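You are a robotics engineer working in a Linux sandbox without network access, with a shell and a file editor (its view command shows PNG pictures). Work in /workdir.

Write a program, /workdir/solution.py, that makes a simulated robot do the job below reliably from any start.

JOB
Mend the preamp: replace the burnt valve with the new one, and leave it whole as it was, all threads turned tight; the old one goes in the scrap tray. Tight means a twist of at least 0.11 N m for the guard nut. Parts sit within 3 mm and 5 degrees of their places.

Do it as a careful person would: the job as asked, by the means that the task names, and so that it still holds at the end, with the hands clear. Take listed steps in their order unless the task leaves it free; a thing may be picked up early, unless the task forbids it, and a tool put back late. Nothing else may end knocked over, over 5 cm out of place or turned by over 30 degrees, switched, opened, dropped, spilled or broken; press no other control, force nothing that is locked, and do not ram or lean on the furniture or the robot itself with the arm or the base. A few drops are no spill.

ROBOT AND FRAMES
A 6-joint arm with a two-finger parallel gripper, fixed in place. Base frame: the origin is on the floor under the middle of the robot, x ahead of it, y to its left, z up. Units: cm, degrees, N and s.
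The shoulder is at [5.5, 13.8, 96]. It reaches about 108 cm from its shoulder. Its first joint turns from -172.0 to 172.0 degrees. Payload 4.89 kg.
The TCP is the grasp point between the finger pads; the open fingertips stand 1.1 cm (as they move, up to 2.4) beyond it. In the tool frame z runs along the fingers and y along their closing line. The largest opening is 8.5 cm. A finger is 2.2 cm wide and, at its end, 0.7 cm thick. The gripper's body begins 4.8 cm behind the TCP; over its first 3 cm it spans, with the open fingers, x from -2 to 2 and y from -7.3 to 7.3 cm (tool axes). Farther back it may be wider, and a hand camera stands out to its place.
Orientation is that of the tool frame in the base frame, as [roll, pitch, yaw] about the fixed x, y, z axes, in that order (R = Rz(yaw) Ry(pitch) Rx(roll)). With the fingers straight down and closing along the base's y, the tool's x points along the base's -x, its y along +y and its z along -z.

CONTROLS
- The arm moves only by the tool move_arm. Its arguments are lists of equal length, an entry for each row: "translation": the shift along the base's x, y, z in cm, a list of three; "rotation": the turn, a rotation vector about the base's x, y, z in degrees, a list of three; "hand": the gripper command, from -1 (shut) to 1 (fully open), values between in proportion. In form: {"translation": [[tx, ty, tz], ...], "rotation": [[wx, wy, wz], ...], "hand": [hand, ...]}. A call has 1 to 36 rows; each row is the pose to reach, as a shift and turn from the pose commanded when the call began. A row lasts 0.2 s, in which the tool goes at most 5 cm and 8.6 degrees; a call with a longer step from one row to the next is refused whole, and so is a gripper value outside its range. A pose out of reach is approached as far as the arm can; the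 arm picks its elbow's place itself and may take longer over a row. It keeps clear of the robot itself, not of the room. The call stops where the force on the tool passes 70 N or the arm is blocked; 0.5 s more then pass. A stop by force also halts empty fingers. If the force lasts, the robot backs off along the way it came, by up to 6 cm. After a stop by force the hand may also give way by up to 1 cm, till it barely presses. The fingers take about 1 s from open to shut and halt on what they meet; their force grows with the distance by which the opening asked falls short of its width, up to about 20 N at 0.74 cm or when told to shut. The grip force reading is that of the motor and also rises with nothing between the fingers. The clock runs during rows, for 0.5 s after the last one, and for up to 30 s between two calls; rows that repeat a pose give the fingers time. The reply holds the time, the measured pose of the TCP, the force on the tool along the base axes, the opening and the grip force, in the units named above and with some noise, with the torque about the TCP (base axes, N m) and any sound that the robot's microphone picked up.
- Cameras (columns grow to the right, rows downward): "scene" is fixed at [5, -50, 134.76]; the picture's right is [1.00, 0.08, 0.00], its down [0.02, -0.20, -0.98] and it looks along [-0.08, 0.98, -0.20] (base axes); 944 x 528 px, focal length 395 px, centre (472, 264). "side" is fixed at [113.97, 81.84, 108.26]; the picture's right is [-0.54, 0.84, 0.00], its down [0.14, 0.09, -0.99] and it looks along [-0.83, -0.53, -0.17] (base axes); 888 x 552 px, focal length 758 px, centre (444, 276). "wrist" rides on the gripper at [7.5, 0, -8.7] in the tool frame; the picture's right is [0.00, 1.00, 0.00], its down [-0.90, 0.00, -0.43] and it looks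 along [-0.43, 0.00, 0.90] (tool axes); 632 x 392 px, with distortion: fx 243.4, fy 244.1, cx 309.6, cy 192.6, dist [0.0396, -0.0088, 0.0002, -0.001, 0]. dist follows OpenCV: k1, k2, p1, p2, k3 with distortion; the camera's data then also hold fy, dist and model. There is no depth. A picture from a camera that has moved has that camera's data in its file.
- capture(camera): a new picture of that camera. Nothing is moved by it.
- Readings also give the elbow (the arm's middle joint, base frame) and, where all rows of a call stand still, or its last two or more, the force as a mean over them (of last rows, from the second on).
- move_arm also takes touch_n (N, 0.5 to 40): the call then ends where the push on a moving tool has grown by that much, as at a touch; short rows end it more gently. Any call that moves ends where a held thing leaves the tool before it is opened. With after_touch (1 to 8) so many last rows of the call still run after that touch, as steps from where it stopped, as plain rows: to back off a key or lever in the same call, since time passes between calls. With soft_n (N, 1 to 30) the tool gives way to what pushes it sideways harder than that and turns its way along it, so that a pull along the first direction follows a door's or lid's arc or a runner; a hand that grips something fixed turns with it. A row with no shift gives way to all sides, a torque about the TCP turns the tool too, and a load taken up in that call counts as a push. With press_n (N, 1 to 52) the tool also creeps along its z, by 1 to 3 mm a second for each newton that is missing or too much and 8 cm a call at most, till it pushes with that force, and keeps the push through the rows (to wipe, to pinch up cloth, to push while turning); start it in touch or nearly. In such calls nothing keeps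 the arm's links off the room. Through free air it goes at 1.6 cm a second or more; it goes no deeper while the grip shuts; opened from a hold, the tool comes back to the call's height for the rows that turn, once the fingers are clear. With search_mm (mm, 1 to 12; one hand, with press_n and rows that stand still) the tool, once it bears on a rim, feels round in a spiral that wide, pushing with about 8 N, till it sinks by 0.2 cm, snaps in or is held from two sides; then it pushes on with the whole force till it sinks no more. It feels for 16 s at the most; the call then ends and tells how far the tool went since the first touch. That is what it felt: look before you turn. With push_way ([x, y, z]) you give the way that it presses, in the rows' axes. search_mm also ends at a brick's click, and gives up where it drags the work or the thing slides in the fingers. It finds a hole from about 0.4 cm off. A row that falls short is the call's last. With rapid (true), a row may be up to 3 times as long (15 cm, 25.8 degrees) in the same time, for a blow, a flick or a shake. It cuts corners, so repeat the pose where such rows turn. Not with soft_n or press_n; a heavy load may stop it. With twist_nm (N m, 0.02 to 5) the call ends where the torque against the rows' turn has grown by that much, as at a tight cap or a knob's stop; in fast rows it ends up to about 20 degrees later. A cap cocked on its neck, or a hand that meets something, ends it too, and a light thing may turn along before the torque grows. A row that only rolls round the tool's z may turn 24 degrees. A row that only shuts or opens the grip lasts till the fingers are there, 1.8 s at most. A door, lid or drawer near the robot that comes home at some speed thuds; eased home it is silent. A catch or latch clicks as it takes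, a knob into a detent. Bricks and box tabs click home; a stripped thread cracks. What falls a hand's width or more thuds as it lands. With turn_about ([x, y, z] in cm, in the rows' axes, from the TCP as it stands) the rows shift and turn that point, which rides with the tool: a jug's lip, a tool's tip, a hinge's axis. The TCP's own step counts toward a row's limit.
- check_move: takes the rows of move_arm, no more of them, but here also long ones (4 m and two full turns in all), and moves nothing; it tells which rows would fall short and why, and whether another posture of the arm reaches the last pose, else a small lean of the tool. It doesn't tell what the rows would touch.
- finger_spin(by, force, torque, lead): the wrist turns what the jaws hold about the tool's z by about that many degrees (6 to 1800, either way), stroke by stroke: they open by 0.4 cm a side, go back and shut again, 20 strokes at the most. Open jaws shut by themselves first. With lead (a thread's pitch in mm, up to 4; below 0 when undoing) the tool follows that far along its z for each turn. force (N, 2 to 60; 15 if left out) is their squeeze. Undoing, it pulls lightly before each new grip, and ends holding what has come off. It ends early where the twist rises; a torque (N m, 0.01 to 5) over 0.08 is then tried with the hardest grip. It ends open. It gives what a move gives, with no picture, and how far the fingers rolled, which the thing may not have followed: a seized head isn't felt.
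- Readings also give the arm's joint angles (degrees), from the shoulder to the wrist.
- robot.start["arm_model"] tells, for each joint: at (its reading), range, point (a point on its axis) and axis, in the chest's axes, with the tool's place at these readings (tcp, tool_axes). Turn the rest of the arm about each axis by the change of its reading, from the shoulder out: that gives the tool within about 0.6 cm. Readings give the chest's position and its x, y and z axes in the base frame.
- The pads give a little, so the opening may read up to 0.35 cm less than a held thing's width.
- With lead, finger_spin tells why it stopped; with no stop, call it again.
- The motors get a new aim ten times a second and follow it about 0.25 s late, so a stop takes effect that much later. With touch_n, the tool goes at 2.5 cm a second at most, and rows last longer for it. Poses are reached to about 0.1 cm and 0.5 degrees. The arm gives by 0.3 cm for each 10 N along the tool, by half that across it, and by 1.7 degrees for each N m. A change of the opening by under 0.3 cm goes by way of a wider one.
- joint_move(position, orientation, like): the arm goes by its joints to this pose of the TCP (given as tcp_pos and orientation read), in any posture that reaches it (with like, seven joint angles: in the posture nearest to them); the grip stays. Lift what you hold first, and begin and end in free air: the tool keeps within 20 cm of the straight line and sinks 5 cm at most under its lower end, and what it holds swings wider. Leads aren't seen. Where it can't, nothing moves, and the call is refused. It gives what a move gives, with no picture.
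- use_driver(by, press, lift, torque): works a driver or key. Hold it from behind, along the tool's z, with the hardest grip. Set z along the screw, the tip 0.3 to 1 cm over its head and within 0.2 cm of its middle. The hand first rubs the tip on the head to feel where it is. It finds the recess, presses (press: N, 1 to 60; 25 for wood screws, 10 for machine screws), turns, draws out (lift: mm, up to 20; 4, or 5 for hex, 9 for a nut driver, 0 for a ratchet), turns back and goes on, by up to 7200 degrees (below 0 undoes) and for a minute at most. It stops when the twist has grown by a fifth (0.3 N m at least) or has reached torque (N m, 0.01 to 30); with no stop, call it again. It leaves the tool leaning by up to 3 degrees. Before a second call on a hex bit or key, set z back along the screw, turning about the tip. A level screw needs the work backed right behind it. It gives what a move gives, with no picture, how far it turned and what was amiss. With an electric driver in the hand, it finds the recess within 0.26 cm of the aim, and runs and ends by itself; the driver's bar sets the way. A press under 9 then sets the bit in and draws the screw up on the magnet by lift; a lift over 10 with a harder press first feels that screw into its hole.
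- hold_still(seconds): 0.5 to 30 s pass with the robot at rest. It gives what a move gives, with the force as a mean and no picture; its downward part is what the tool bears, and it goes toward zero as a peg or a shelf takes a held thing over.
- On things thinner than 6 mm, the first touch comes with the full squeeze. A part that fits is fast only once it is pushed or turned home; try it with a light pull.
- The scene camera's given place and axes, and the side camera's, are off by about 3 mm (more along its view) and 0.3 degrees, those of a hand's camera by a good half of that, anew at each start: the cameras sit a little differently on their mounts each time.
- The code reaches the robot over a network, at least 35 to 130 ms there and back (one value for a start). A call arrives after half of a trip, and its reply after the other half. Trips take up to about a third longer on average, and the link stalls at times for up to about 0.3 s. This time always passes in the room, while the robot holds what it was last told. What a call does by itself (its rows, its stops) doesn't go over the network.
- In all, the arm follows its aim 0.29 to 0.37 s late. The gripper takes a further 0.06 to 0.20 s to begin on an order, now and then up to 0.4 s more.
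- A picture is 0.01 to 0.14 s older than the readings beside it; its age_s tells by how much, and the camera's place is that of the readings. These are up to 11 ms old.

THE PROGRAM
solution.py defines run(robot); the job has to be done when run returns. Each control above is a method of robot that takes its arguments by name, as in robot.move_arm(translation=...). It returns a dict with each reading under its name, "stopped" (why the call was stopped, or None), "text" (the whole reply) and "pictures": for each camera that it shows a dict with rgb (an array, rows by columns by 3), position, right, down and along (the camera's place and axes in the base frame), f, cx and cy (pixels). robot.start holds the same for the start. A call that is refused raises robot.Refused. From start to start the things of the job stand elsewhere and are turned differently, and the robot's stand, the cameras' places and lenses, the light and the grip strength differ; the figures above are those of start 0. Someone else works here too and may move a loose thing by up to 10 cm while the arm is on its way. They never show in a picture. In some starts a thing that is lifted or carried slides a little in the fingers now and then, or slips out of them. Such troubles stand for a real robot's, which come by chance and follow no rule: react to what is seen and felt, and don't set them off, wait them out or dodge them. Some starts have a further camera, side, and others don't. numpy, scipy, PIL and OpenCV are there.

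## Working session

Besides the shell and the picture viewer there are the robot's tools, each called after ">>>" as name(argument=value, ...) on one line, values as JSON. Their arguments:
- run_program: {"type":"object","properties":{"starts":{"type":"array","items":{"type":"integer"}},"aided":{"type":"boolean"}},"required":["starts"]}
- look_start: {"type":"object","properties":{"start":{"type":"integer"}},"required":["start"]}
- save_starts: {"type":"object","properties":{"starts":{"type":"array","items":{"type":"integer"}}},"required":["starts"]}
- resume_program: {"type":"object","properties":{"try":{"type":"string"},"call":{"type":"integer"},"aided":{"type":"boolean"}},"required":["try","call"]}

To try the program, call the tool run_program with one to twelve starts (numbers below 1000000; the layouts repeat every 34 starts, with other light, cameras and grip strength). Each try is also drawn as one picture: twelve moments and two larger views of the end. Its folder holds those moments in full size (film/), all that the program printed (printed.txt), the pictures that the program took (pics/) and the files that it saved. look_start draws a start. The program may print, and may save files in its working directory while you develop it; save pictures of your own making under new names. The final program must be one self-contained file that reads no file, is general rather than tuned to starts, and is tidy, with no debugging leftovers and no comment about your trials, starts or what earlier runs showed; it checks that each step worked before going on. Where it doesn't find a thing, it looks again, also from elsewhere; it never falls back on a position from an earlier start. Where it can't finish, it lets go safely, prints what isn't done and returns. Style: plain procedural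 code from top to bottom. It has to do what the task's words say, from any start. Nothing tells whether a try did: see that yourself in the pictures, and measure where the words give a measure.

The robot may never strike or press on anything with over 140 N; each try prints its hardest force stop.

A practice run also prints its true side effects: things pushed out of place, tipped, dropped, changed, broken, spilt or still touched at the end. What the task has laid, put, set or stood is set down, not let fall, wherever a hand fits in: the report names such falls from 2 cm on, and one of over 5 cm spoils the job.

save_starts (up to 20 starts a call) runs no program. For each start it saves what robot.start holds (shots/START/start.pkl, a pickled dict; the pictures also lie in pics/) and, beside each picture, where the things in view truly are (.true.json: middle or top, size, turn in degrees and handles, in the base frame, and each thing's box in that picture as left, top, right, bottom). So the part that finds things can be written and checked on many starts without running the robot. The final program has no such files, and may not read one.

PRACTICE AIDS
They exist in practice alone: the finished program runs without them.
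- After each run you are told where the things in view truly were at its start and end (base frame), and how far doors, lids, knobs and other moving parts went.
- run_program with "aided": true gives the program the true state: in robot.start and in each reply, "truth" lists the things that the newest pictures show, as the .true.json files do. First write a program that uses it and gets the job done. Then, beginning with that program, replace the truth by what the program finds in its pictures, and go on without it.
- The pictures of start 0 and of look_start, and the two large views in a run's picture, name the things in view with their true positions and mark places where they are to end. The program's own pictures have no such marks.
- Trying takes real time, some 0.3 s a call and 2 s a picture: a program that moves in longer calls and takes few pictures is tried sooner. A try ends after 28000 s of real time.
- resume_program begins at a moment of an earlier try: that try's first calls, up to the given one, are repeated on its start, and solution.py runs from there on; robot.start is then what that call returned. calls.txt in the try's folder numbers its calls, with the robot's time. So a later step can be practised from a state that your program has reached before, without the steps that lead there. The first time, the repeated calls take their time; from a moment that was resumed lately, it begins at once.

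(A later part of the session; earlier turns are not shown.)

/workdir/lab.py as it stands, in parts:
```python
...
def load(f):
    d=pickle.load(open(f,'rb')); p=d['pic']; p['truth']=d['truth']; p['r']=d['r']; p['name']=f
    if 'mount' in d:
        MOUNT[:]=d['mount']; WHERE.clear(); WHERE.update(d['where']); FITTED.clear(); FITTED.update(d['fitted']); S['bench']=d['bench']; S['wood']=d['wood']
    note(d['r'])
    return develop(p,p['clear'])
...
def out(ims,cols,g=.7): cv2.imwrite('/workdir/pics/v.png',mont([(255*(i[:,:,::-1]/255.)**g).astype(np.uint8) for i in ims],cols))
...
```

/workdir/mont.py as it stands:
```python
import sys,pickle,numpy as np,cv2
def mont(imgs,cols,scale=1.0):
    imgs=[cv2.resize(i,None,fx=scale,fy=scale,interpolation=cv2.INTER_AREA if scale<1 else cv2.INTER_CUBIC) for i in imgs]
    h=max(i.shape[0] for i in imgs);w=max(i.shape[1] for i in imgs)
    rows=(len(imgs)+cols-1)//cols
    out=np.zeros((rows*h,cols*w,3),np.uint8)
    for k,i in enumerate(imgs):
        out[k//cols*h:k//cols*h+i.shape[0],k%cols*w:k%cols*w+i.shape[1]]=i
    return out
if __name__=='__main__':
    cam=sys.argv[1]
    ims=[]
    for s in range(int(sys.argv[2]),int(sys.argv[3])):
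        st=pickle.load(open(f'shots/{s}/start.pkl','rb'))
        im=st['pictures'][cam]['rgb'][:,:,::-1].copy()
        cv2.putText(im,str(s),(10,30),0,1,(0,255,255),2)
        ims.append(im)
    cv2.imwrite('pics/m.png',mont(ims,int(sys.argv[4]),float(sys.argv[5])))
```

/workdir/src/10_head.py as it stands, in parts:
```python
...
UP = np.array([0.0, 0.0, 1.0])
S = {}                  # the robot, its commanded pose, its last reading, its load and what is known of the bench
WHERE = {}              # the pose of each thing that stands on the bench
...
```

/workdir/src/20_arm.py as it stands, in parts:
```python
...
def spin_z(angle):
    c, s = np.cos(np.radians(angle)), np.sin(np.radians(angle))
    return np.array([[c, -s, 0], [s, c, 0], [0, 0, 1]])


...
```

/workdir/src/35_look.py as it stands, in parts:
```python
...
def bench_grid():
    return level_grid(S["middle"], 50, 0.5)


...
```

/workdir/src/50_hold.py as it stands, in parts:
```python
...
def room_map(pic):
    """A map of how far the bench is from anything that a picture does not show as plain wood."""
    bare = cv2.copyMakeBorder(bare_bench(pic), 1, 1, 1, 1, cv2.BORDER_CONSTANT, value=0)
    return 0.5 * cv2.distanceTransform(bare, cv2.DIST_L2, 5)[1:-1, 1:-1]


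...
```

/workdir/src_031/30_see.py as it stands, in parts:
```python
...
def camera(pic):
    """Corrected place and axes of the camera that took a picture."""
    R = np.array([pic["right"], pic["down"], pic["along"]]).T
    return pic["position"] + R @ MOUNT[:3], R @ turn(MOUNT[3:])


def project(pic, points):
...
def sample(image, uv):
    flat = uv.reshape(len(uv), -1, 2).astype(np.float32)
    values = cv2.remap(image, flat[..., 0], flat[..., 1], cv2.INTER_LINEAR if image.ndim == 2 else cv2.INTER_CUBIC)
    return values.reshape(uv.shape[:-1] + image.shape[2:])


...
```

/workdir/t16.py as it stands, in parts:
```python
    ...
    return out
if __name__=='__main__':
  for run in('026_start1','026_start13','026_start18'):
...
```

>>> run_program(starts=[0,1,2,3,4,5,6,7], aided=true)

```text
start 0: the program ran to its end; ended at 1991 s after 663 calls; force stops 0; side effects: none; picture: runs/032_start0/film.png
truly, at the start (base frame, cm): valve preamp middle [60.1, 46.7, 81.6], turned -79.0 degrees; valve shield middle [61.2, 43.4, 82.8], turned -79.0 degrees; valve guard middle [61.2, 43.4, 83.2], turned -79.0 degrees; new valve middle [71.9, 39.1, 79.2], turned -59.0 degrees; guard nut middle [60.5, 46.9, 87.1], turned -79.0 degrees; guard nut middle [61.9, 39.8, 87.1], turned -79.0 degrees; scrap top [42.7, 60.4, 76.4], turned -56.0 degrees; valve holder middle [73.8, 40.3, 76.6], turned -59.0 degrees
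truly, at the end (base frame, cm): valve preamp middle [60.1, 46.7, 81.6], turned -79.0 degrees; valve shield middle [61.2, 43.4, 82.8], turned -80.0 degrees; valve guard middle [61.2, 43.3, 83.2], turned 102.0 degrees; new valve middle [61.2, 43.3, 82.7], turned -59.0 degrees; guard nut middle [60.5, 46.9, 87.1], turned 33.0 degrees; guard nut middle [61.9, 39.8, 87.1], turned -97.0 degrees; burnt valve middle [42.7, 60.4, 79.0], turned -79.0 degrees; scrap top [42.7, 60.4, 76.4], turned -56.0 degrees; valve holder middle [73.7, 40.2, 76.6], turned -59.0 degrees; scrap tray middle [42.7, 60.4, 77.1], turned -56.0 degrees; tool drawer middle [66.8, 43.5, 62.3], slid to 0.0 (shut 0.0, open 32.0); pliers middle [63.5, 74.2, 76.8], turned -17.0 degrees
truly, parts that move: tool drawer slides from 0 (shut) to 320 (open) mm: 0 at the start, 0 to 0 on the way, 0 at the end; cleaning cupboard door turns from 0 (shut) to 100 (open) degrees: 0 at the start, 0 to 0 on the way, 0 at the end; heat knob turns from 0 (shut) to 270 (open) degrees: 0 at the start, 0 to 0 on the way, 0 at the end
Done: the new valve is in, the preamp is closed and tight, and the burnt valve is in the scrap tray.
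t 1991.0 real 2382

start 1: the program ran to its end; ended at 317 s after 73 calls; force stops 0; side effects: none; picture: runs/032_start1/film.png
truly, at the start (base frame, cm): valve preamp middle [70.9, 53.5, 81.6], turned -63.0 degrees; valve shield middle [72.9, 50.6, 82.8], turned -63.0 degrees; valve guard middle [72.9, 50.6, 83.2], turned -63.0 degrees; new valve middle [76.8, 33.9, 79.2], turned -48.0 degrees; guard nut middle [71.3, 53.8, 87.1], turned -63.0 degrees; guard nut middle [74.5, 47.4, 87.1], turned -63.0 degrees; scrap top [51.5, 51.1, 76.4], turned -52.0 degrees
truly, at the end (base frame, cm): valve preamp middle [70.9, 53.5, 81.6], turned -63.0 degrees; valve shield middle [72.9, 50.6, 82.8], turned -63.0 degrees; valve guard middle [72.9, 50.6, 83.2], turned -63.0 degrees; new valve middle [76.8, 33.9, 79.2], turned -48.0 degrees; guard nut middle [71.3, 53.8, 87.1], turned -63.0 degrees; guard nut middle [74.5, 47.4, 87.6], turned 83.0 degrees; scrap top [51.5, 51.1, 76.4], turned -52.0 degrees; valve holder middle [78.5, 35.4, 76.6], turned -48.0 degrees; scrap tray middle [51.5, 51.1, 77.1], turned -52.0 degrees; pliers middle [70.5, 74.2, 76.8], turned -17.0 degrees; open pedal shell middle [91.5, 69.7, 77.8], turned -69.0 degrees; tool drawer middle [73.9, 43.5, 62.3], slid to 0.0 (shut 0.0, open 32.0); pedal circuit board middle [103.6, 61.2, 77.0], turned -41.0 degrees
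truly, parts that move: tool drawer slides from 0 (shut) to 320 (open) mm: 0 at the start, 0 to 0 on the way, 0 at the end; heat knob turns from 0 (shut) to 270 (open) degrees: 0 at the start, 0 to 0 on the way, 0 at the end
Stopped: the outer nut is stuck. Not done: take off the outer nut; take off the inner nut; take off the guard; take off the shield; take off the burnt valve; put on the new valve; put on the shield; put on the guard; put on the inner nut; put on the outer nut.
t 316.9 real 369

start 2: the program ran to its end; ended at 559 s after 106 calls; force stops 0; side effects: none; picture: runs/032_start2/film.png
truly, at the start (base frame, cm): valve preamp middle [58.5, 46.4, 81.6], turned -31.0 degrees; valve shield middle [61.7, 44.9, 82.8], turned -31.0 degrees; valve guard middle [61.7, 44.9, 83.2], turned -31.0 degrees; new valve middle [68.7, 36.1, 79.2], turned -31.0 degrees; guard nut middle [58.6, 46.8, 87.1], turned -31.0 degrees; guard nut middle [64.8, 43.1, 87.1], turned -31.0 degrees; scrap top [61.5, 62.9, 76.4], turned -29.0 degrees
truly, at the end (base frame, cm): valve preamp middle [58.5, 46.4, 81.6], turned -31.0 degrees; valve shield middle [61.7, 44.9, 82.8], turned -31.0 degrees; valve guard middle [61.7, 44.9, 83.2], turned -31.0 degrees; new valve middle [68.7, 36.1, 79.2], turned -31.0 degrees; guard nut middle [58.6, 46.8, 87.6], turned 111.0 degrees; guard nut middle [75.3, 48.5, 76.6], turned 124.0 degrees; scrap top [61.5, 62.9, 76.4], turned -29.0 degrees; valve holder middle [69.9, 38.0, 76.6], turned -31.0 degrees; scrap tray middle [61.5, 62.9, 77.1], turned -29.0 degrees; pliers middle [67.0, 77.7, 76.8], turned -17.0 degrees; tool drawer middle [70.3, 47.0, 62.3], slid to 0.0 (shut 0.0, open 32.0)
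truly, parts that move: tool drawer slides from 0 (shut) to 320 (open) mm: 0 at the start, 0 to 0 on the way, 0 at the end; heat knob turns from 0 (shut) to 270 (open) degrees: 0 at the start, 0 to 0 on the way, 0 at the end
Stopped: the inner nut is stuck. Not done: take off the inner nut; take off the guard; take off the shield; take off the burnt valve; put on the new valve; put on the shield; put on the guard; put on the inner nut; put on the outer nut.
t 558.9 real 593

start 3: the program ran to its end; ended at 1036 s after 352 calls; force stops 0; side effects: none; picture: runs/032_start3/film.png
truly, at the start (base frame, cm): valve preamp middle [71.2, 39.1, 81.6], turned -33.0 degrees; valve shield middle [74.4, 37.6, 82.8], turned -33.0 degrees; valve guard middle [74.4, 37.6, 83.2], turned -33.0 degrees; new valve middle [76.8, 22.8, 79.2], turned -32.0 degrees; guard nut middle [71.4, 39.5, 87.1], turned -33.0 degrees; guard nut middle [77.4, 35.6, 87.1], turned -33.0 degrees; scrap top [57.2, 52.2, 76.4], turned -48.0 degrees; scrap tray middle [57.2, 52.2, 77.1], turned -48.0 degrees
truly, at the end (base frame, cm): valve preamp middle [71.2, 39.1, 81.6], turned -33.0 degrees; valve shield middle [65.5, 49.8, 77.5], turned -44.0 degrees; valve guard middle [90.9, 14.6, 79.3], turned -33.0 degrees; new valve middle [74.4, 37.6, 82.7], turned -43.0 degrees; guard nut middle [60.5, 36.6, 76.6], turned -175.0 degrees; guard nut middle [88.5, 27.4, 76.6], turned 140.0 degrees; burnt valve middle [56.6, 52.5, 79.0], turned -33.0 degrees; scrap top [57.2, 52.2, 76.4], turned -48.0 degrees
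truly, parts that move: tool drawer slides from 0 (shut) to 320 (open) mm: 0 at the start, 0 to 0 on the way, 0 at the end; cleaning cupboard door turns from 0 (shut) to 100 (open) degrees: 0 at the start, 0 to 0 on the way, 0 at the end
Stopped: there is no room to stand the shield up. Not done: put on the shield; put on the guard; put on the inner nut; put on the outer nut.
t 1036.3 real 1179

start 4: the program ran to its end; ended at 312 s after 70 calls; force stops 0; side effects: none; picture: runs/032_start4/film.png
truly, at the start (base frame, cm): valve preamp middle [68.3, 45.6, 81.6], turned -55.0 degrees; valve shield middle [70.6, 42.9, 82.8], turned -55.0 degrees; valve guard middle [70.6, 43.0, 83.2], turned -55.0 degrees; new valve middle [89.9, 32.4, 79.2], turned -17.0 degrees; guard nut middle [68.6, 45.9, 87.1], turned -55.0 degrees; guard nut middle [72.7, 40.0, 87.1], turned -55.0 degrees; scrap top [84.3, 49.9, 76.4], turned 3.0 degrees
truly, at the end (base frame, cm): valve preamp middle [68.3, 45.6, 81.6], turned -55.0 degrees; valve shield middle [70.6, 42.9, 82.8], turned -55.0 degrees; valve guard middle [70.6, 42.9, 83.2], turned -55.0 degrees; new valve middle [89.9, 32.4, 79.2], turned -17.0 degrees; guard nut middle [68.6, 45.9, 87.1], turned -55.0 degrees; guard nut middle [72.7, 40.0, 87.6], turned 96.0 degrees; scrap top [84.3, 49.9, 76.4], turned 3.0 degrees; scrap tray middle [84.3, 49.9, 77.1], turned 3.0 degrees; valve holder middle [90.6, 34.5, 76.6], turned -17.0 degrees; pliers middle [81.2, 70.7, 76.8], turned -17.0 degrees; tool drawer middle [84.5, 39.9, 62.3], slid to 0.0 (shut 0.0, open 32.0)
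truly, parts that move: tool drawer slides from 0 (shut) to 320 (open) mm: 0 at the start, 0 to 0 on the way, 0 at the end
Stopped: the outer nut is stuck. Not done: take off the outer nut; take off the inner nut; take off the guard; take off the shield; take off the burnt valve; put on the new valve; put on the shield; put on the guard; put on the inner nut; put on the outer nut.
t 311.9 real 378

start 5: the program ran to its end; ended at 567 s after 99 calls; force stops 0; side effects: none; picture: runs/032_start5/film.png
truly, at the start (base frame, cm): valve preamp middle [71.2, 38.9, 81.6], turned -57.0 degrees; valve shield middle [73.4, 36.2, 82.8], turned -57.0 degrees; valve guard middle [73.4, 36.2, 83.2], turned -57.0 degrees; new valve middle [83.1, 25.2, 79.2], turned -13.0 degrees; guard nut middle [71.5, 39.2, 87.1], turned -57.0 degrees; guard nut middle [75.3, 33.1, 87.1], turned -57.0 degrees; scrap top [60.8, 56.5, 76.4], turned -47.0 degrees
truly, at the end (base frame, cm): valve preamp middle [71.2, 38.9, 81.6], turned -57.0 degrees; valve shield middle [73.4, 36.2, 82.8], turned -57.0 degrees; valve guard middle [73.4, 36.2, 83.2], turned -57.0 degrees; new valve middle [83.1, 25.2, 79.2], turned -13.0 degrees; guard nut middle [71.5, 39.2, 87.6], turned 96.0 degrees; guard nut middle [54.7, 45.2, 76.6], turned 90.0 degrees; scrap top [60.8, 56.5, 76.4], turned -47.0 degrees; valve holder middle [83.6, 27.4, 76.6], turned -13.0 degrees; scrap tray middle [60.8, 56.5, 77.1], turned -47.0 degrees; pliers middle [77.6, 67.1, 76.8], turned -17.0 degrees; tool drawer middle [80.9, 36.4, 62.3], slid to 0.0 (shut 0.0, open 32.0); open pedal shell middle [98.6, 62.6, 77.8], turned -69.0 degrees
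truly, parts that move: tool drawer slides from 0 (shut) to 320 (open) mm: 0 at the start, 0 to 0 on the way, 0 at the end
Stopped: the inner nut is stuck. Not done: take off the inner nut; take off the guard; take off the shield; take off the burnt valve; put on the new valve; put on the shield; put on the guard; put on the inner nut; put on the outer nut.
t 567.4 real 698

start 6: the program ran to its end; ended at 1548 s after 595 calls; force stops 0; side effects: none; picture: runs/032_start6/film.png
truly, at the start (base frame, cm): valve preamp middle [70.2, 35.0, 81.6], turned -34.0 degrees; valve shield middle [73.3, 33.4, 82.8], turned -34.0 degrees; valve guard middle [73.3, 33.4, 83.2], turned -34.0 degrees; new valve middle [77.0, 22.8, 79.2], turned -68.0 degrees; guard nut middle [70.3, 35.4, 87.1], turned -34.0 degrees; guard nut middle [76.3, 31.4, 87.1], turned -34.0 degrees; scrap top [60.8, 51.0, 76.4], turned -13.0 degrees; valve holder middle [79.0, 23.6, 76.6], turned -68.0 degrees
truly, at the end (base frame, cm): valve preamp middle [70.2, 35.0, 81.6], turned -34.0 degrees; valve shield middle [86.8, 32.0, 78.9], turned -160.0 degrees; valve guard middle [86.7, 11.9, 79.3], turned -34.0 degrees; new valve middle [73.3, 33.4, 82.7], turned -65.0 degrees; guard nut middle [89.7, 23.4, 76.6], turned -87.0 degrees; guard nut middle [82.2, 41.4, 76.6], turned 103.0 degrees; burnt valve middle [60.8, 50.9, 79.0], turned -34.0 degrees; scrap top [60.8, 51.0, 76.4], turned -13.0 degrees; valve holder middle [79.0, 23.6, 76.6], turned -68.0 degrees; pedal circuit board middle [107.1, 50.6, 77.0], turned -41.0 degrees; open pedal shell middle [95.1, 59.1, 77.8], turned -69.0 degrees; scrap tray middle [60.8, 51.0, 77.1], turned -13.0 degrees; tool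 drawer middle [77.4, 32.9, 62.3], slid to 0.0 (shut 0.0, open 32.0); pliers middle [74.1, 63.6, 76.8], turned -17.0 degrees
truly, parts that move: tool drawer slides from 0 (shut) to 320 (open) mm: 0 at the start, 0 to 0 on the way, 0 at the end; heat knob turns from 0 (shut) to 270 (open) degrees: 0 at the start, 0 to 0 on the way, 0 at the end
Stopped: the shield did not go on. Not done: put on the shield; put on the guard; put on the inner nut; put on the outer nut.
t 1547.5 real 1798

start 7: the program ran to its end; ended at 661 s after 149 calls; force stops 0; side effects: none; picture: runs/032_start7/film.png
truly, at the start (base frame, cm): valve preamp middle [70.5, 39.6, 81.6], turned -49.0 degrees; valve shield middle [73.1, 37.2, 82.8], turned -49.0 degrees; valve guard middle [73.1, 37.2, 83.2], turned -49.0 degrees; new valve middle [88.0, 31.0, 79.2], turned -38.0 degrees; guard nut middle [70.7, 39.9, 87.1], turned -49.0 degrees; guard nut middle [75.4, 34.5, 87.1], turned -49.0 degrees; scrap top [83.9, 50.8, 76.4], turned -102.0 degrees
truly, at the end (base frame, cm): valve preamp middle [70.5, 39.6, 81.6], turned -49.0 degrees; valve shield middle [73.0, 37.3, 82.8], turned -48.0 degrees; valve guard middle [77.4, 32.1, 83.2], turned -47.0 degrees; new valve middle [88.0, 31.0, 79.2], turned -38.0 degrees; guard nut middle [53.7, 47.2, 76.6], turned 97.0 degrees; guard nut middle [76.5, 23.6, 76.6], turned 77.0 degrees; scrap top [83.9, 50.8, 76.4], turned -102.0 degrees
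truly, parts that move: tool drawer slides from 0 (shut) to 320 (open) mm: 0 at the start, 0 to 0 on the way, 0 at the end; heat knob turns from 0 (shut) to 270 (open) degrees: 0 at the start, 0 to 0 on the way, 0 at the end; cleaning cupboard door turns from 0 (shut) to 100 (open) degrees: 0 at the start, 0 to 0 on the way, 0 at the end
Stopped: there is no room to stand the guard up. Not done: take off the guard; take off the shield; take off the burnt valve; put on the new valve; put on the shield; put on the guard; put on the inner nut; put on the outer nut.
t 661.0 real 775
```

```bash
cd /workdir; tail -n 22 runs/032_start1/log.txt | cut -c1-220; tail -n 12 runs/032_start4/log.txt | cut -c1-220
```

```text
   76.2       pic 015_preamp 
   79.0       pic 016_preamp 
   79.0         refine preamp [-0.02  0.    0.    0.01] 0.91
   79.0         share red 0.95 28
   79.0         share red 0.95 44
   79.0     is_there [pic pic] preamp [ 72.91  50.54  75.98 -63.15] 0.91 -> True
   79.0   inspect preamp -> [ 72.91  50.54  75.98 -63.15]
   79.0 locate preamp -> [ 72.93  50.54  75.98 -63.15]
   79.0 choose_grip outer nut -> [0.00 25.36]
   99.1 straddle outer nut [ 74.55  47.33  86.48 -63.15] 25.36 0.00 -> True
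  101.0 take_up outer nut [ 74.55  47.33  86.48 -63.15] 0.00 -> True
  168.0       *   [74.48, 47.35, 89.42] [-179.3, -0.3, -5.4] F [0.1, -0.3, -0.1] w 2.61 -870.0 foot [-0.09  0.06  0.3 ]
  244.6       *   [74.47, 47.37, 89.57] [-179.5, -0.1, -5.8] F [0.0, 0.0, 0.3] w 2.61 -900.0 foot [-0.11  0.07  0.45]
  290.3       * it has come off its thread and is still held  [74.51, 47.41, 90.16] [-179.9, 0.1, -5.9] F [-0.5, -0.4, -0.4] w 1.67 -540.0 foot [-0.08  0.09  1.04]
  292.0 !!! DROP outer nut at [ 3.48 -0.03 11.54]
  294.0 !!! Lost outer nut
  294.0   choose_grip outer nut -> [0.00 25.36]
  306.7   straddle outer nut [ 74.55  47.33  86.48 -63.15] 25.36 0.00 -> True
  308.6   take_up outer nut [ 74.55  47.33  86.48 -63.15] 0.00 -> True
  309.9       * TOUCH  [74.54, 47.4, 89.14] [-180.0, -0.4, -154.5] F [1.0, 0.0, 0.0] w 1.71  foot [-0.04  0.06  0.  ]
  312.7 !!! GiveUp the outer nut is stuck
  316.9 END [-0.03  0.18 -0.14  0.08  0.04 -0.24] 75.97999999999999
   98.5 take_up outer nut [ 72.77  39.99  86.48 -54.78] 0.00 -> True
  164.2       *   [72.72, 39.98, 89.29] [-179.6, 0.3, -9.3] F [-0.7, 0.9, -0.2] w 2.56 -870.0 foot [-0.04  0.    0.2 ]
  238.2       *   [72.74, 40.01, 89.53] [179.8, 0.1, -9.6] F [-0.1, -0.9, 0.0] w 2.56 -900.0 foot [-0.02  0.01  0.44]
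  282.7       * it has come off its thread and is still held  [72.71, 39.99, 90.17] [-180.0, -0.3, -9.3] F [-0.2, 0.0, 0.5] w 1.62 -540.0 foot [-0.03 -0.01  1.08]
  284.4 !!! DROP outer nut at [ 3.6  -0.02 11.58]
  286.3 !!! Lost outer nut
  286.3   choose_grip outer nut -> [0.00 21.01]
  301.9   straddle outer nut [ 72.77  39.99  86.48 -54.78] 21.01 0.00 -> True
  303.8   take_up outer nut [ 72.77  39.99  86.48 -54.78] 0.00 -> True
  305.0       * TOUCH  [72.75, 39.99, 89.06] [179.7, 0.2, -158.7] F [0.1, 1.3, 0.3] w 1.66  foot [-0.02  0.01 -0.01]
  307.8 !!! GiveUp the outer nut is stuck
  311.9 END [-0.    0.27  0.   -0.12  0.12 -0.17] 75.97999999999999
```

```bash
cd /workdir; cat > fl.py <<'E'
import sys,re
for d in sys.argv[1:]:
    print('#####',d); on=False; first=True
    for l in open(d+'/log.txt'):
        if '!!!' in l: on=True; first=True
        if 'STEP' in l: on=False
        if not on: continue
        l=re.sub(r'\s+',' ',l.strip()).replace('[ ','[')
        if 'fallen [' in l:
            if first: print('       ',l[l.index('TRUE'):][:150]); first=False
        elif re.search(r'!!!|find_fallen|upside_down|tip_over|bring_out|in_tray|work_place|shove|-> False|retrieve',l) and 'is_there' not in l and 'Lost' not in l:
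            l=re.sub(r'(find_fallen|tip_over|bring_out|upside_down|straddle|take_up|set_down|shove) .*->',r'\1',l).replace(' None',''); print('  ',l[:90]); first=first or bool(re.search('tip_over|bring_out|shove',l))
E
python3 fl.py runs/032_start{0,3,6,7}
```

```text
##### runs/032_start0
   539.9 !!! DROP inner nut at [-3.66 0.08 11.52]
   586.0 retrieve inner nut ->
   940.2 !!! DROP guard at [3.55 1.74 12.9 ]
        TRUE [([81.6, 45.6, 78.4], -100.0, 90)]
   951.0 find_fallen [81.62 45.57 75.98 -99.87]
   962.4 work_place guard -> [80.23 20.3 75.98 -69.71]
   1005.4 bring_out
        TRUE [([80.2, 20.4, 78.4], -70.0, 90)]
   1012.1 find_fallen [80.18 20. 75.98 -69.73]
   1036.0 take_up False
   1036.0 tip_over
        TRUE [([80.2, 20.4, 78.4], -70.0, 90)]
   1043.6 find_fallen [80.25 20.38 75.98 -69.73]
   1088.4 tip_over
        TRUE [([80.3, 20.3, 80.6], 20.0, 90)]
   1097.9 find_fallen [80.33 20.22 75.98 200.21]
   1144.0 bring_out
        TRUE [([80.2, 20.4, 80.6], 110.0, 90)]
   1152.3 find_fallen [80.19 20.27 75.98 -69.63]
   1198.1 tip_over
        TRUE [([80.2, 20.2, 79.3], -70.0, 0)]
   1226.7 upside_down False
   1226.7 find_fallen [80.19 20.13 75.98 110.69]
   1226.7 retrieve guard ->
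##### runs/032_start3
   284.9 !!! DROP outer nut at [3.57 -0.05 11.6 ]
   329.9 retrieve outer nut ->
   725.7 !!! DROP burnt valve at [-2.86 0.37 12.91]
   762.6 retrieve burnt valve ->
   802.0 !!! DROP new valve at [0.04 -0.07 12.9 ]
   847.9 retrieve new valve ->
   992.8 !!! DROP shield at [-11.48 8.02 12.9 ]
        TRUE [([65.5, 49.8, 77.5], -44.0, 90)]
   1000.9 find_fallen [65.53 49.83 75.96 45.87]
   1033.8 !!! GiveUp there is no room to stand the shield up
##### runs/032_start6
   526.3 !!! GiveUp the inner nut did not come off
   692.0 !!! DROP shield at [5.2 2.76 12.95]
        TRUE [([77.0, 42.0, 77.5], -19.0, 90)]
   700.2 find_fallen [76.86 42.06 75.97 -108.99]
   719.0 work_place shield -> [52.26 41.43 75.97 126.85]
   765.3 bring_out
        TRUE [([52.3, 41.3, 77.4], -143.0, 90)]
   771.4 find_fallen [52.26 41.42 75.97 128.92]
   807.6 tip_over
        TRUE []
   814.6 upside_down False
   814.6 find_fallen [52.3 41.4 75.97 308.92]
   814.6 retrieve shield ->
   912.9 !!! DROP new valve at [0.03 0.03 11.75]
   954.7 retrieve new valve ->
   1171.9 !!! GiveUp the shield did not go on
   1239.2 feel_in -33.63 -> False
   1264.2 feel_in -33.63 -> False
   1290.3 !!! GiveUp the shield did not go on
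   1356.8 feel_in -33.63 -> False
   1381.9 feel_in -33.63 -> False
   1408.4 !!! GiveUp the shield did not go on
   1486.6 feel_in -33.63 -> False
   1517.1 feel_in -33.63 -> False
   1543.3 !!! GiveUp the shield did not go on
##### runs/032_start7
   592.4 !!! DROP guard at [9.78 -0.41 12.92]
        TRUE [([77.4, 32.1, 83.2], -47.0, 18)]
   624.3 find_fallen [78.3 30.33 75.97 -49.93]
   658.3 !!! GiveUp there is no room to stand the guard up
```

```bash
cd /workdir; grep -B3 -A6 "did not come off" runs/032_start6/log.txt | cut -c1-200; cat > t27.py <<'E'
from lab import *
import sys
ims=[]
for d in sys.argv[1:]:
    fs=sorted(glob.glob(d+'/*_None.pkl'))[-6:]; room=0
    for k,f in enumerate(fs):
        p=load(f); S['middle']=WHERE['preamp'][:3]; r=room_map(p); room=np.maximum(room,r)
        if k==0: im=np.clip(sample(p['rgb'],project(p,bench_grid())),0,255).astype(np.uint8)
    im=cv2.resize(im,None,fx=3,fy=3); R=cv2.resize(room,None,fx=3,fy=3)
    for lv,c in ((.3,(255,0,0)),(3,(255,255,0)),(6,(0,255,0))): cv2.drawContours(im,cv2.findContours((R>lv).astype(np.uint8),cv2.RETR_LIST,cv2.CHAIN_APPROX_NONE)[0],-1,c,1)
    b=(((S['base']-S['middle'])[:2]+50)*6).astype(int)
    for r in (45,79): cv2.circle(im,tuple(b.tolist()),r*6,(0,0,255),1)
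    ims.append(im[::-1].copy())
out(ims,2)
E
python3 t27.py runs/032_start3 runs/032_start7
```

```text
  398.1       *   [70.37, 35.4, 89.36] [-179.8, -0.6, -11.5] F [0.3, 0.0, -0.5] w 2.55 -870.0 foot [ 0.14 -0.02  0.28]
  460.9       *   [70.36, 35.39, 89.61] [-179.5, -0.9, -11.5] F [-0.7, 0.2, -0.9] w 2.55 -720.0 foot [ 0.14 -0.02  0.53]
  523.7       *   [70.21, 35.48, 89.74] [-179.2, -0.9, -12.2] F [-0.3, -0.6, 0.0] w 2.55 -720.0 foot [-0.    0.08  0.66]
  526.3 !!! GiveUp the inner nut did not come off
  534.9       pic 021_None 
  534.9 free_place inner nut [] -> [89.76 23.43 75.97]
  537.4       pic 022_preamp 
  541.0       pic 023_preamp 
  541.0         refine preamp [-0.02 -0.    0.    0.01] 0.71
  541.0         share red 0.96 44
```

View /workdir/pics/v.png

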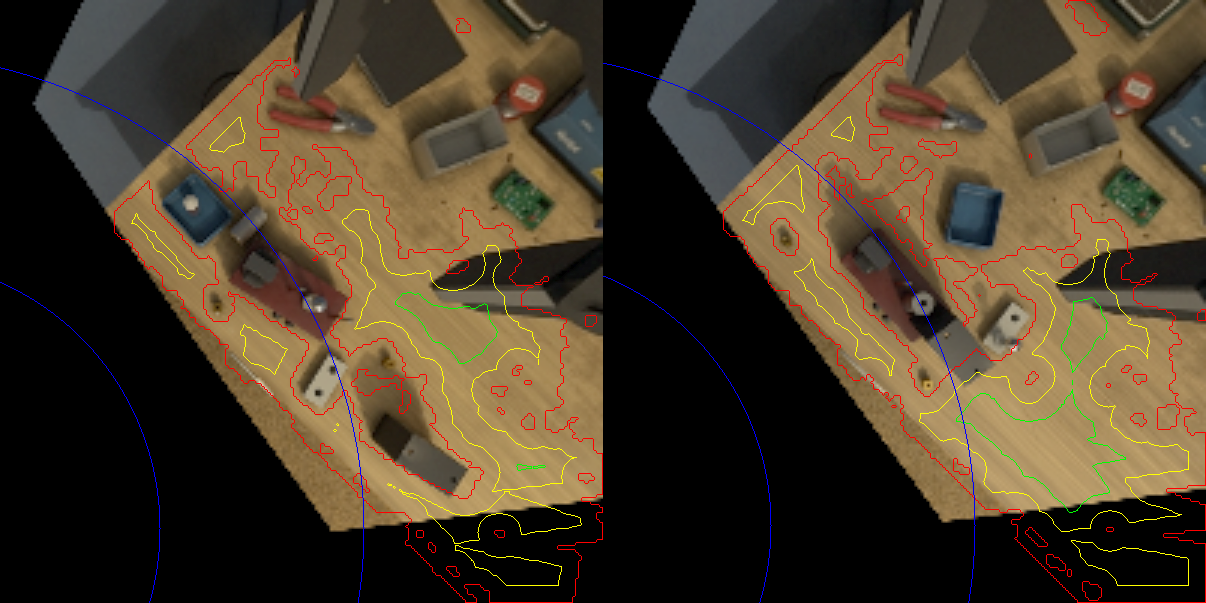

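```bash
cd /workdir; grep -A14 "807.6" runs/032_start6/log.txt | cut -c1-200; python3 - <<'E'
from lab import *
ims=[]
def crop(f,c,half):
    p=load(f); uv=project(p,np.array(c)[None])[0]; dist=np.linalg.norm(camera(p)[0]-c); h=243*half/dist; s=110/h; o=uv-h
    im=cv2.warpAffine(p['rgb'],np.array([[s,0,-o[0]*s],[0,s,-o[1]*s]]),(220,220),flags=cv2.INTER_CUBIC)
    ring = [spin_z(angle) @ [radius, 0, 0] for angle in range(0, 360, 15) for radius in (0.75, 1)]
    t=sample(p['tones'],project(p,c+np.array(ring))[None])[0]
    cv2.putText(im,f[5:-4].replace('start',''),(3,14),0,.45,(255,255,0),1); cv2.putText(im,str(np.median(t,0).round(2)),(3,210),0,.45,(255,255,0),1); ims.append(im)
import re
ls=[l for l in open('runs/032_start6/log.txt') if 'pic ' in l and 807<float(l.split()[0])<816]
for l in ls: crop('runs/032_start6/'+l.split()[2]+'.pkl',np.array([52.3,41.4,81.77]),3)
for d in sorted(glob.glob('runs/030_*')+glob.glob('runs/029_*')):
    for f in sorted(glob.glob(d+'/*_shield.pkl'))[:1]:
        w=pickle.load(open(f,'rb'))['where']
        if 'shield' in w and len(ims)<18: crop(f,w['shield'][:3]+5.8*UP,3)
out(ims,6)
E
```

```text
  807.6     set_down [ 52.26  41.42  75.97 308.92] 308.92 -> True
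  807.6   tip_over shield [ 52.26  41.42  75.97 128.92] -> None
  810.1       pic 039_preamp 
  810.1         fallen ['1.58 None [52.1 41.6 76.   0. ]', '1.08 None [72.5 25.  76.   0. ]', '1.07 lying shield [78.5 62.3 76.   0.4]'] TRUE []
  814.6       pic 040_preamp 
  814.6         fallen ['1.57 None [52.3 41.4 76.   0. ]', '0.69 lying shield [52.5 39.9 76.  94.6]'] TRUE []
  814.6         refine shield [ 0. -0.  0.  0.] 0.72
  814.6         share steel 0.81 529
  814.6     is_there [pic] shield [52.3  41.4  75.97  0.  ] 0.72 -> True
  814.6         share steel 0.98 48
  814.6     upside_down pic shield [ 52.3   41.4   75.97 308.92] -> False
  814.6   find_fallen shield [ 52.26  41.42  75.97 308.92] -> [ 52.3   41.4   75.97 308.92]
  814.6 retrieve shield -> None
  817.8 === STEP take_off:burnt valve call 217 real 930
  819.7       pic 041_tray 
  819.7         refine tray [ 0.03  0.02  0.   -0.12] 0.97Traceback (most recent call last):
  File "<stdin>", line 11, in <module>
  File "<stdin>", line 4, in crop
  File "/workdir/lab.py", line 7, in load
    d=pickle.load(open(f,'rb')); p=d['pic']; p['truth']=d['truth']; p['r']=d['r']; p['name']=f
                  ~~~~^^^^^^^^
FileNotFoundError: [Errno 2] No such file or directory: 'runs/032_start6/pic.pkl'
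```

View /workdir/pics/v.png

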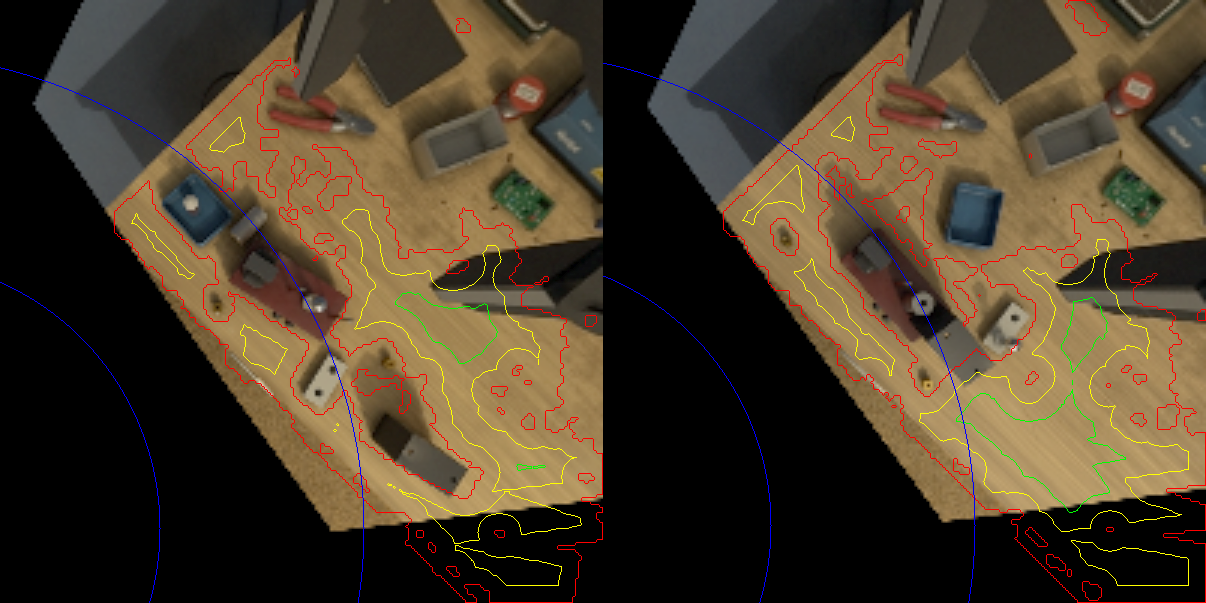

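```bash
cd /workdir; cat > t28.py <<'E'
from lab import *
ims=[]
def crop(f,c,half):
    p=load(f); uv=project(p,np.array(c)[None])[0]; dist=np.linalg.norm(camera(p)[0]-c); h=243*half/dist; s=110/h; o=uv-h
    im=cv2.warpAffine(p['rgb'],np.array([[s,0,-o[0]*s],[0,s,-o[1]*s]]),(220,220),flags=cv2.INTER_CUBIC)
    ring = [spin_z(angle) @ [radius, 0, 0] for angle in range(0, 360, 15) for radius in (0.75, 1)]
    t=sample(p['tones'],project(p,c+np.array(ring))[None])[0]
    cv2.putText(im,f[5:-4].replace('start',''),(3,14),0,.45,(255,255,0),1); cv2.putText(im,str(np.median(t,0).round(2)),(3,210),0,.45,(255,255,0),1); ims.append(im)
if __name__=='__main__':
  for n in ('039','040'): crop(f'runs/032_start6/{n}_preamp.pkl',np.array([52.3,41.4,81.77]),3)
  for d in sorted(glob.glob('runs/030_*')):
    for f in sorted(glob.glob(d+'/*_shield.pkl'))[:1]:
        w=pickle.load(open(f,'rb'))['where']
        if 'shield' in w and len(ims)<6: crop(f,w['shield'][:3]+5.8*UP,3)
  out(ims,6)
E
python3 t28.py; awk '$1>1040 && $1<1175' runs/032_start6/log.txt | grep -v "share\|refine\|is_there" | cut -c1-190
```

```text
 1043.1       pic 058_preamp 
 1043.1         measure new valve [-0.14 -0.04  0.    0.  ] 0.56
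 1043.1 seen_on_seat new valve -> True
 1044.2 === STEP put_on:shield call 344 real 1158
 1047.7       pic 059_preamp 
 1051.4       pic 060_preamp 
 1051.4   inspect preamp -> [ 73.24  33.4   75.97 -33.88]
 1051.4 locate preamp -> [ 73.26  33.43  75.97 -33.63]
 1055.7       pic 061_shield 
 1055.7   inspect shield -> [ 52.28  41.35  75.97 307.72]
 1055.7 locate shield [308.92 488.92] -> [ 52.28  41.35  75.97 307.72]
 1055.7 choose_grip shield -> [0.00 307.72]
 1058.4       pic 062_shield 
 1058.4         measure shield [-0.12  0.06  0.    0.  ] 0.42
 1058.4 still_there shield -> True
 1058.4   choose_grip shield -> [0.00 397.72]
 1071.4   straddle shield [52.28 41.35 75.97] 397.72 0.00 -> True
 1075.1 centre shield [52.28 41.35 75.97] 307.72 -> [52.29 41.34 75.97]
 1093.2 straddle shield [52.29 41.34 75.97] 307.72 0.00 -> True
 1095.0 take_up shield [52.29 41.34 75.97] 0.00 -> True
 1096.8 choose_grip shield -> [0.00 -33.63]
 1104.8       pic 063_preamp  inhand [0.04 0.01 2.64] foot [ 0.02 -0.    5.55] tilt 180
 1104.8         measure preamp [ 0.03 -0.04  0.   -0.15] 0.79
 1104.8 still_there preamp -> True
 1109.4       pic 064_shield  inhand [0.06 0.01 2.59] foot [ 0.02 -0.    5.55] tilt 180
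 1109.4     follow_slide [ 0.02 -0.    5.55] [0.02 0.   5.55]
 1118.8       * TOUCH  [73.29, 33.43, 90.47] [179.9, 0.2, 146.4] F [-0.8, -0.8, 0.0] w 2.8  foot [0.03 0.   5.05]
 1118.8 feel_in -33.63 -> False
 1121.7 choose_grip shield -> [0.00 -33.63]
 1126.5       pic 065_preamp  inhand [ 0.03 -0.04  2.62] foot [0.02 0.   5.55] tilt 180
 1130.2       pic 066_preamp  inhand [0.03 0.   2.64] foot [0.02 0.   5.55] tilt 180
 1130.2   inspect preamp -> [ 73.23  33.4   75.97 -33.87]
 1130.2 locate preamp -> [ 73.26  33.43  75.97 -33.63]
 1130.2 choose_grip shield -> [0.00 -33.63]
 1137.1       pic 067_shield  inhand [0.06 0.01 2.6 ] foot [0.02 0.   5.55] tilt 180
 1137.1     follow_slide [0.02 0.   5.55] [0.02 0.   5.55]
 1145.8       * TOUCH  [73.41, 33.43, 90.52] [-179.9, -0.1, 146.6] F [0.3, 0.8, 1.1] w 2.8  foot [0.12 0.   5.1 ]
 1145.8 feel_in -33.63 -> False
 1153.2       pic 068_None  inhand [ 0.06 -0.03  2.66] foot [0.02 0.   5.55] tilt 179
 1153.2 free_place shield [] -> [86.76 31.93 75.97]
 1153.2 choose_grip shield -> [0.00 35.00]
 1168.0       * TOUCH  [86.76, 31.9, 81.52] [180.0, 0.0, -145.2] F [-0.7, -0.7, 0.4] w 2.8  
 1171.9 set_down [86.76 31.93 75.97] 35.00 1.10 None -> True
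 1171.9 !!! GiveUp the shield did not go on
 1173.8       pic 069_preamp 
```

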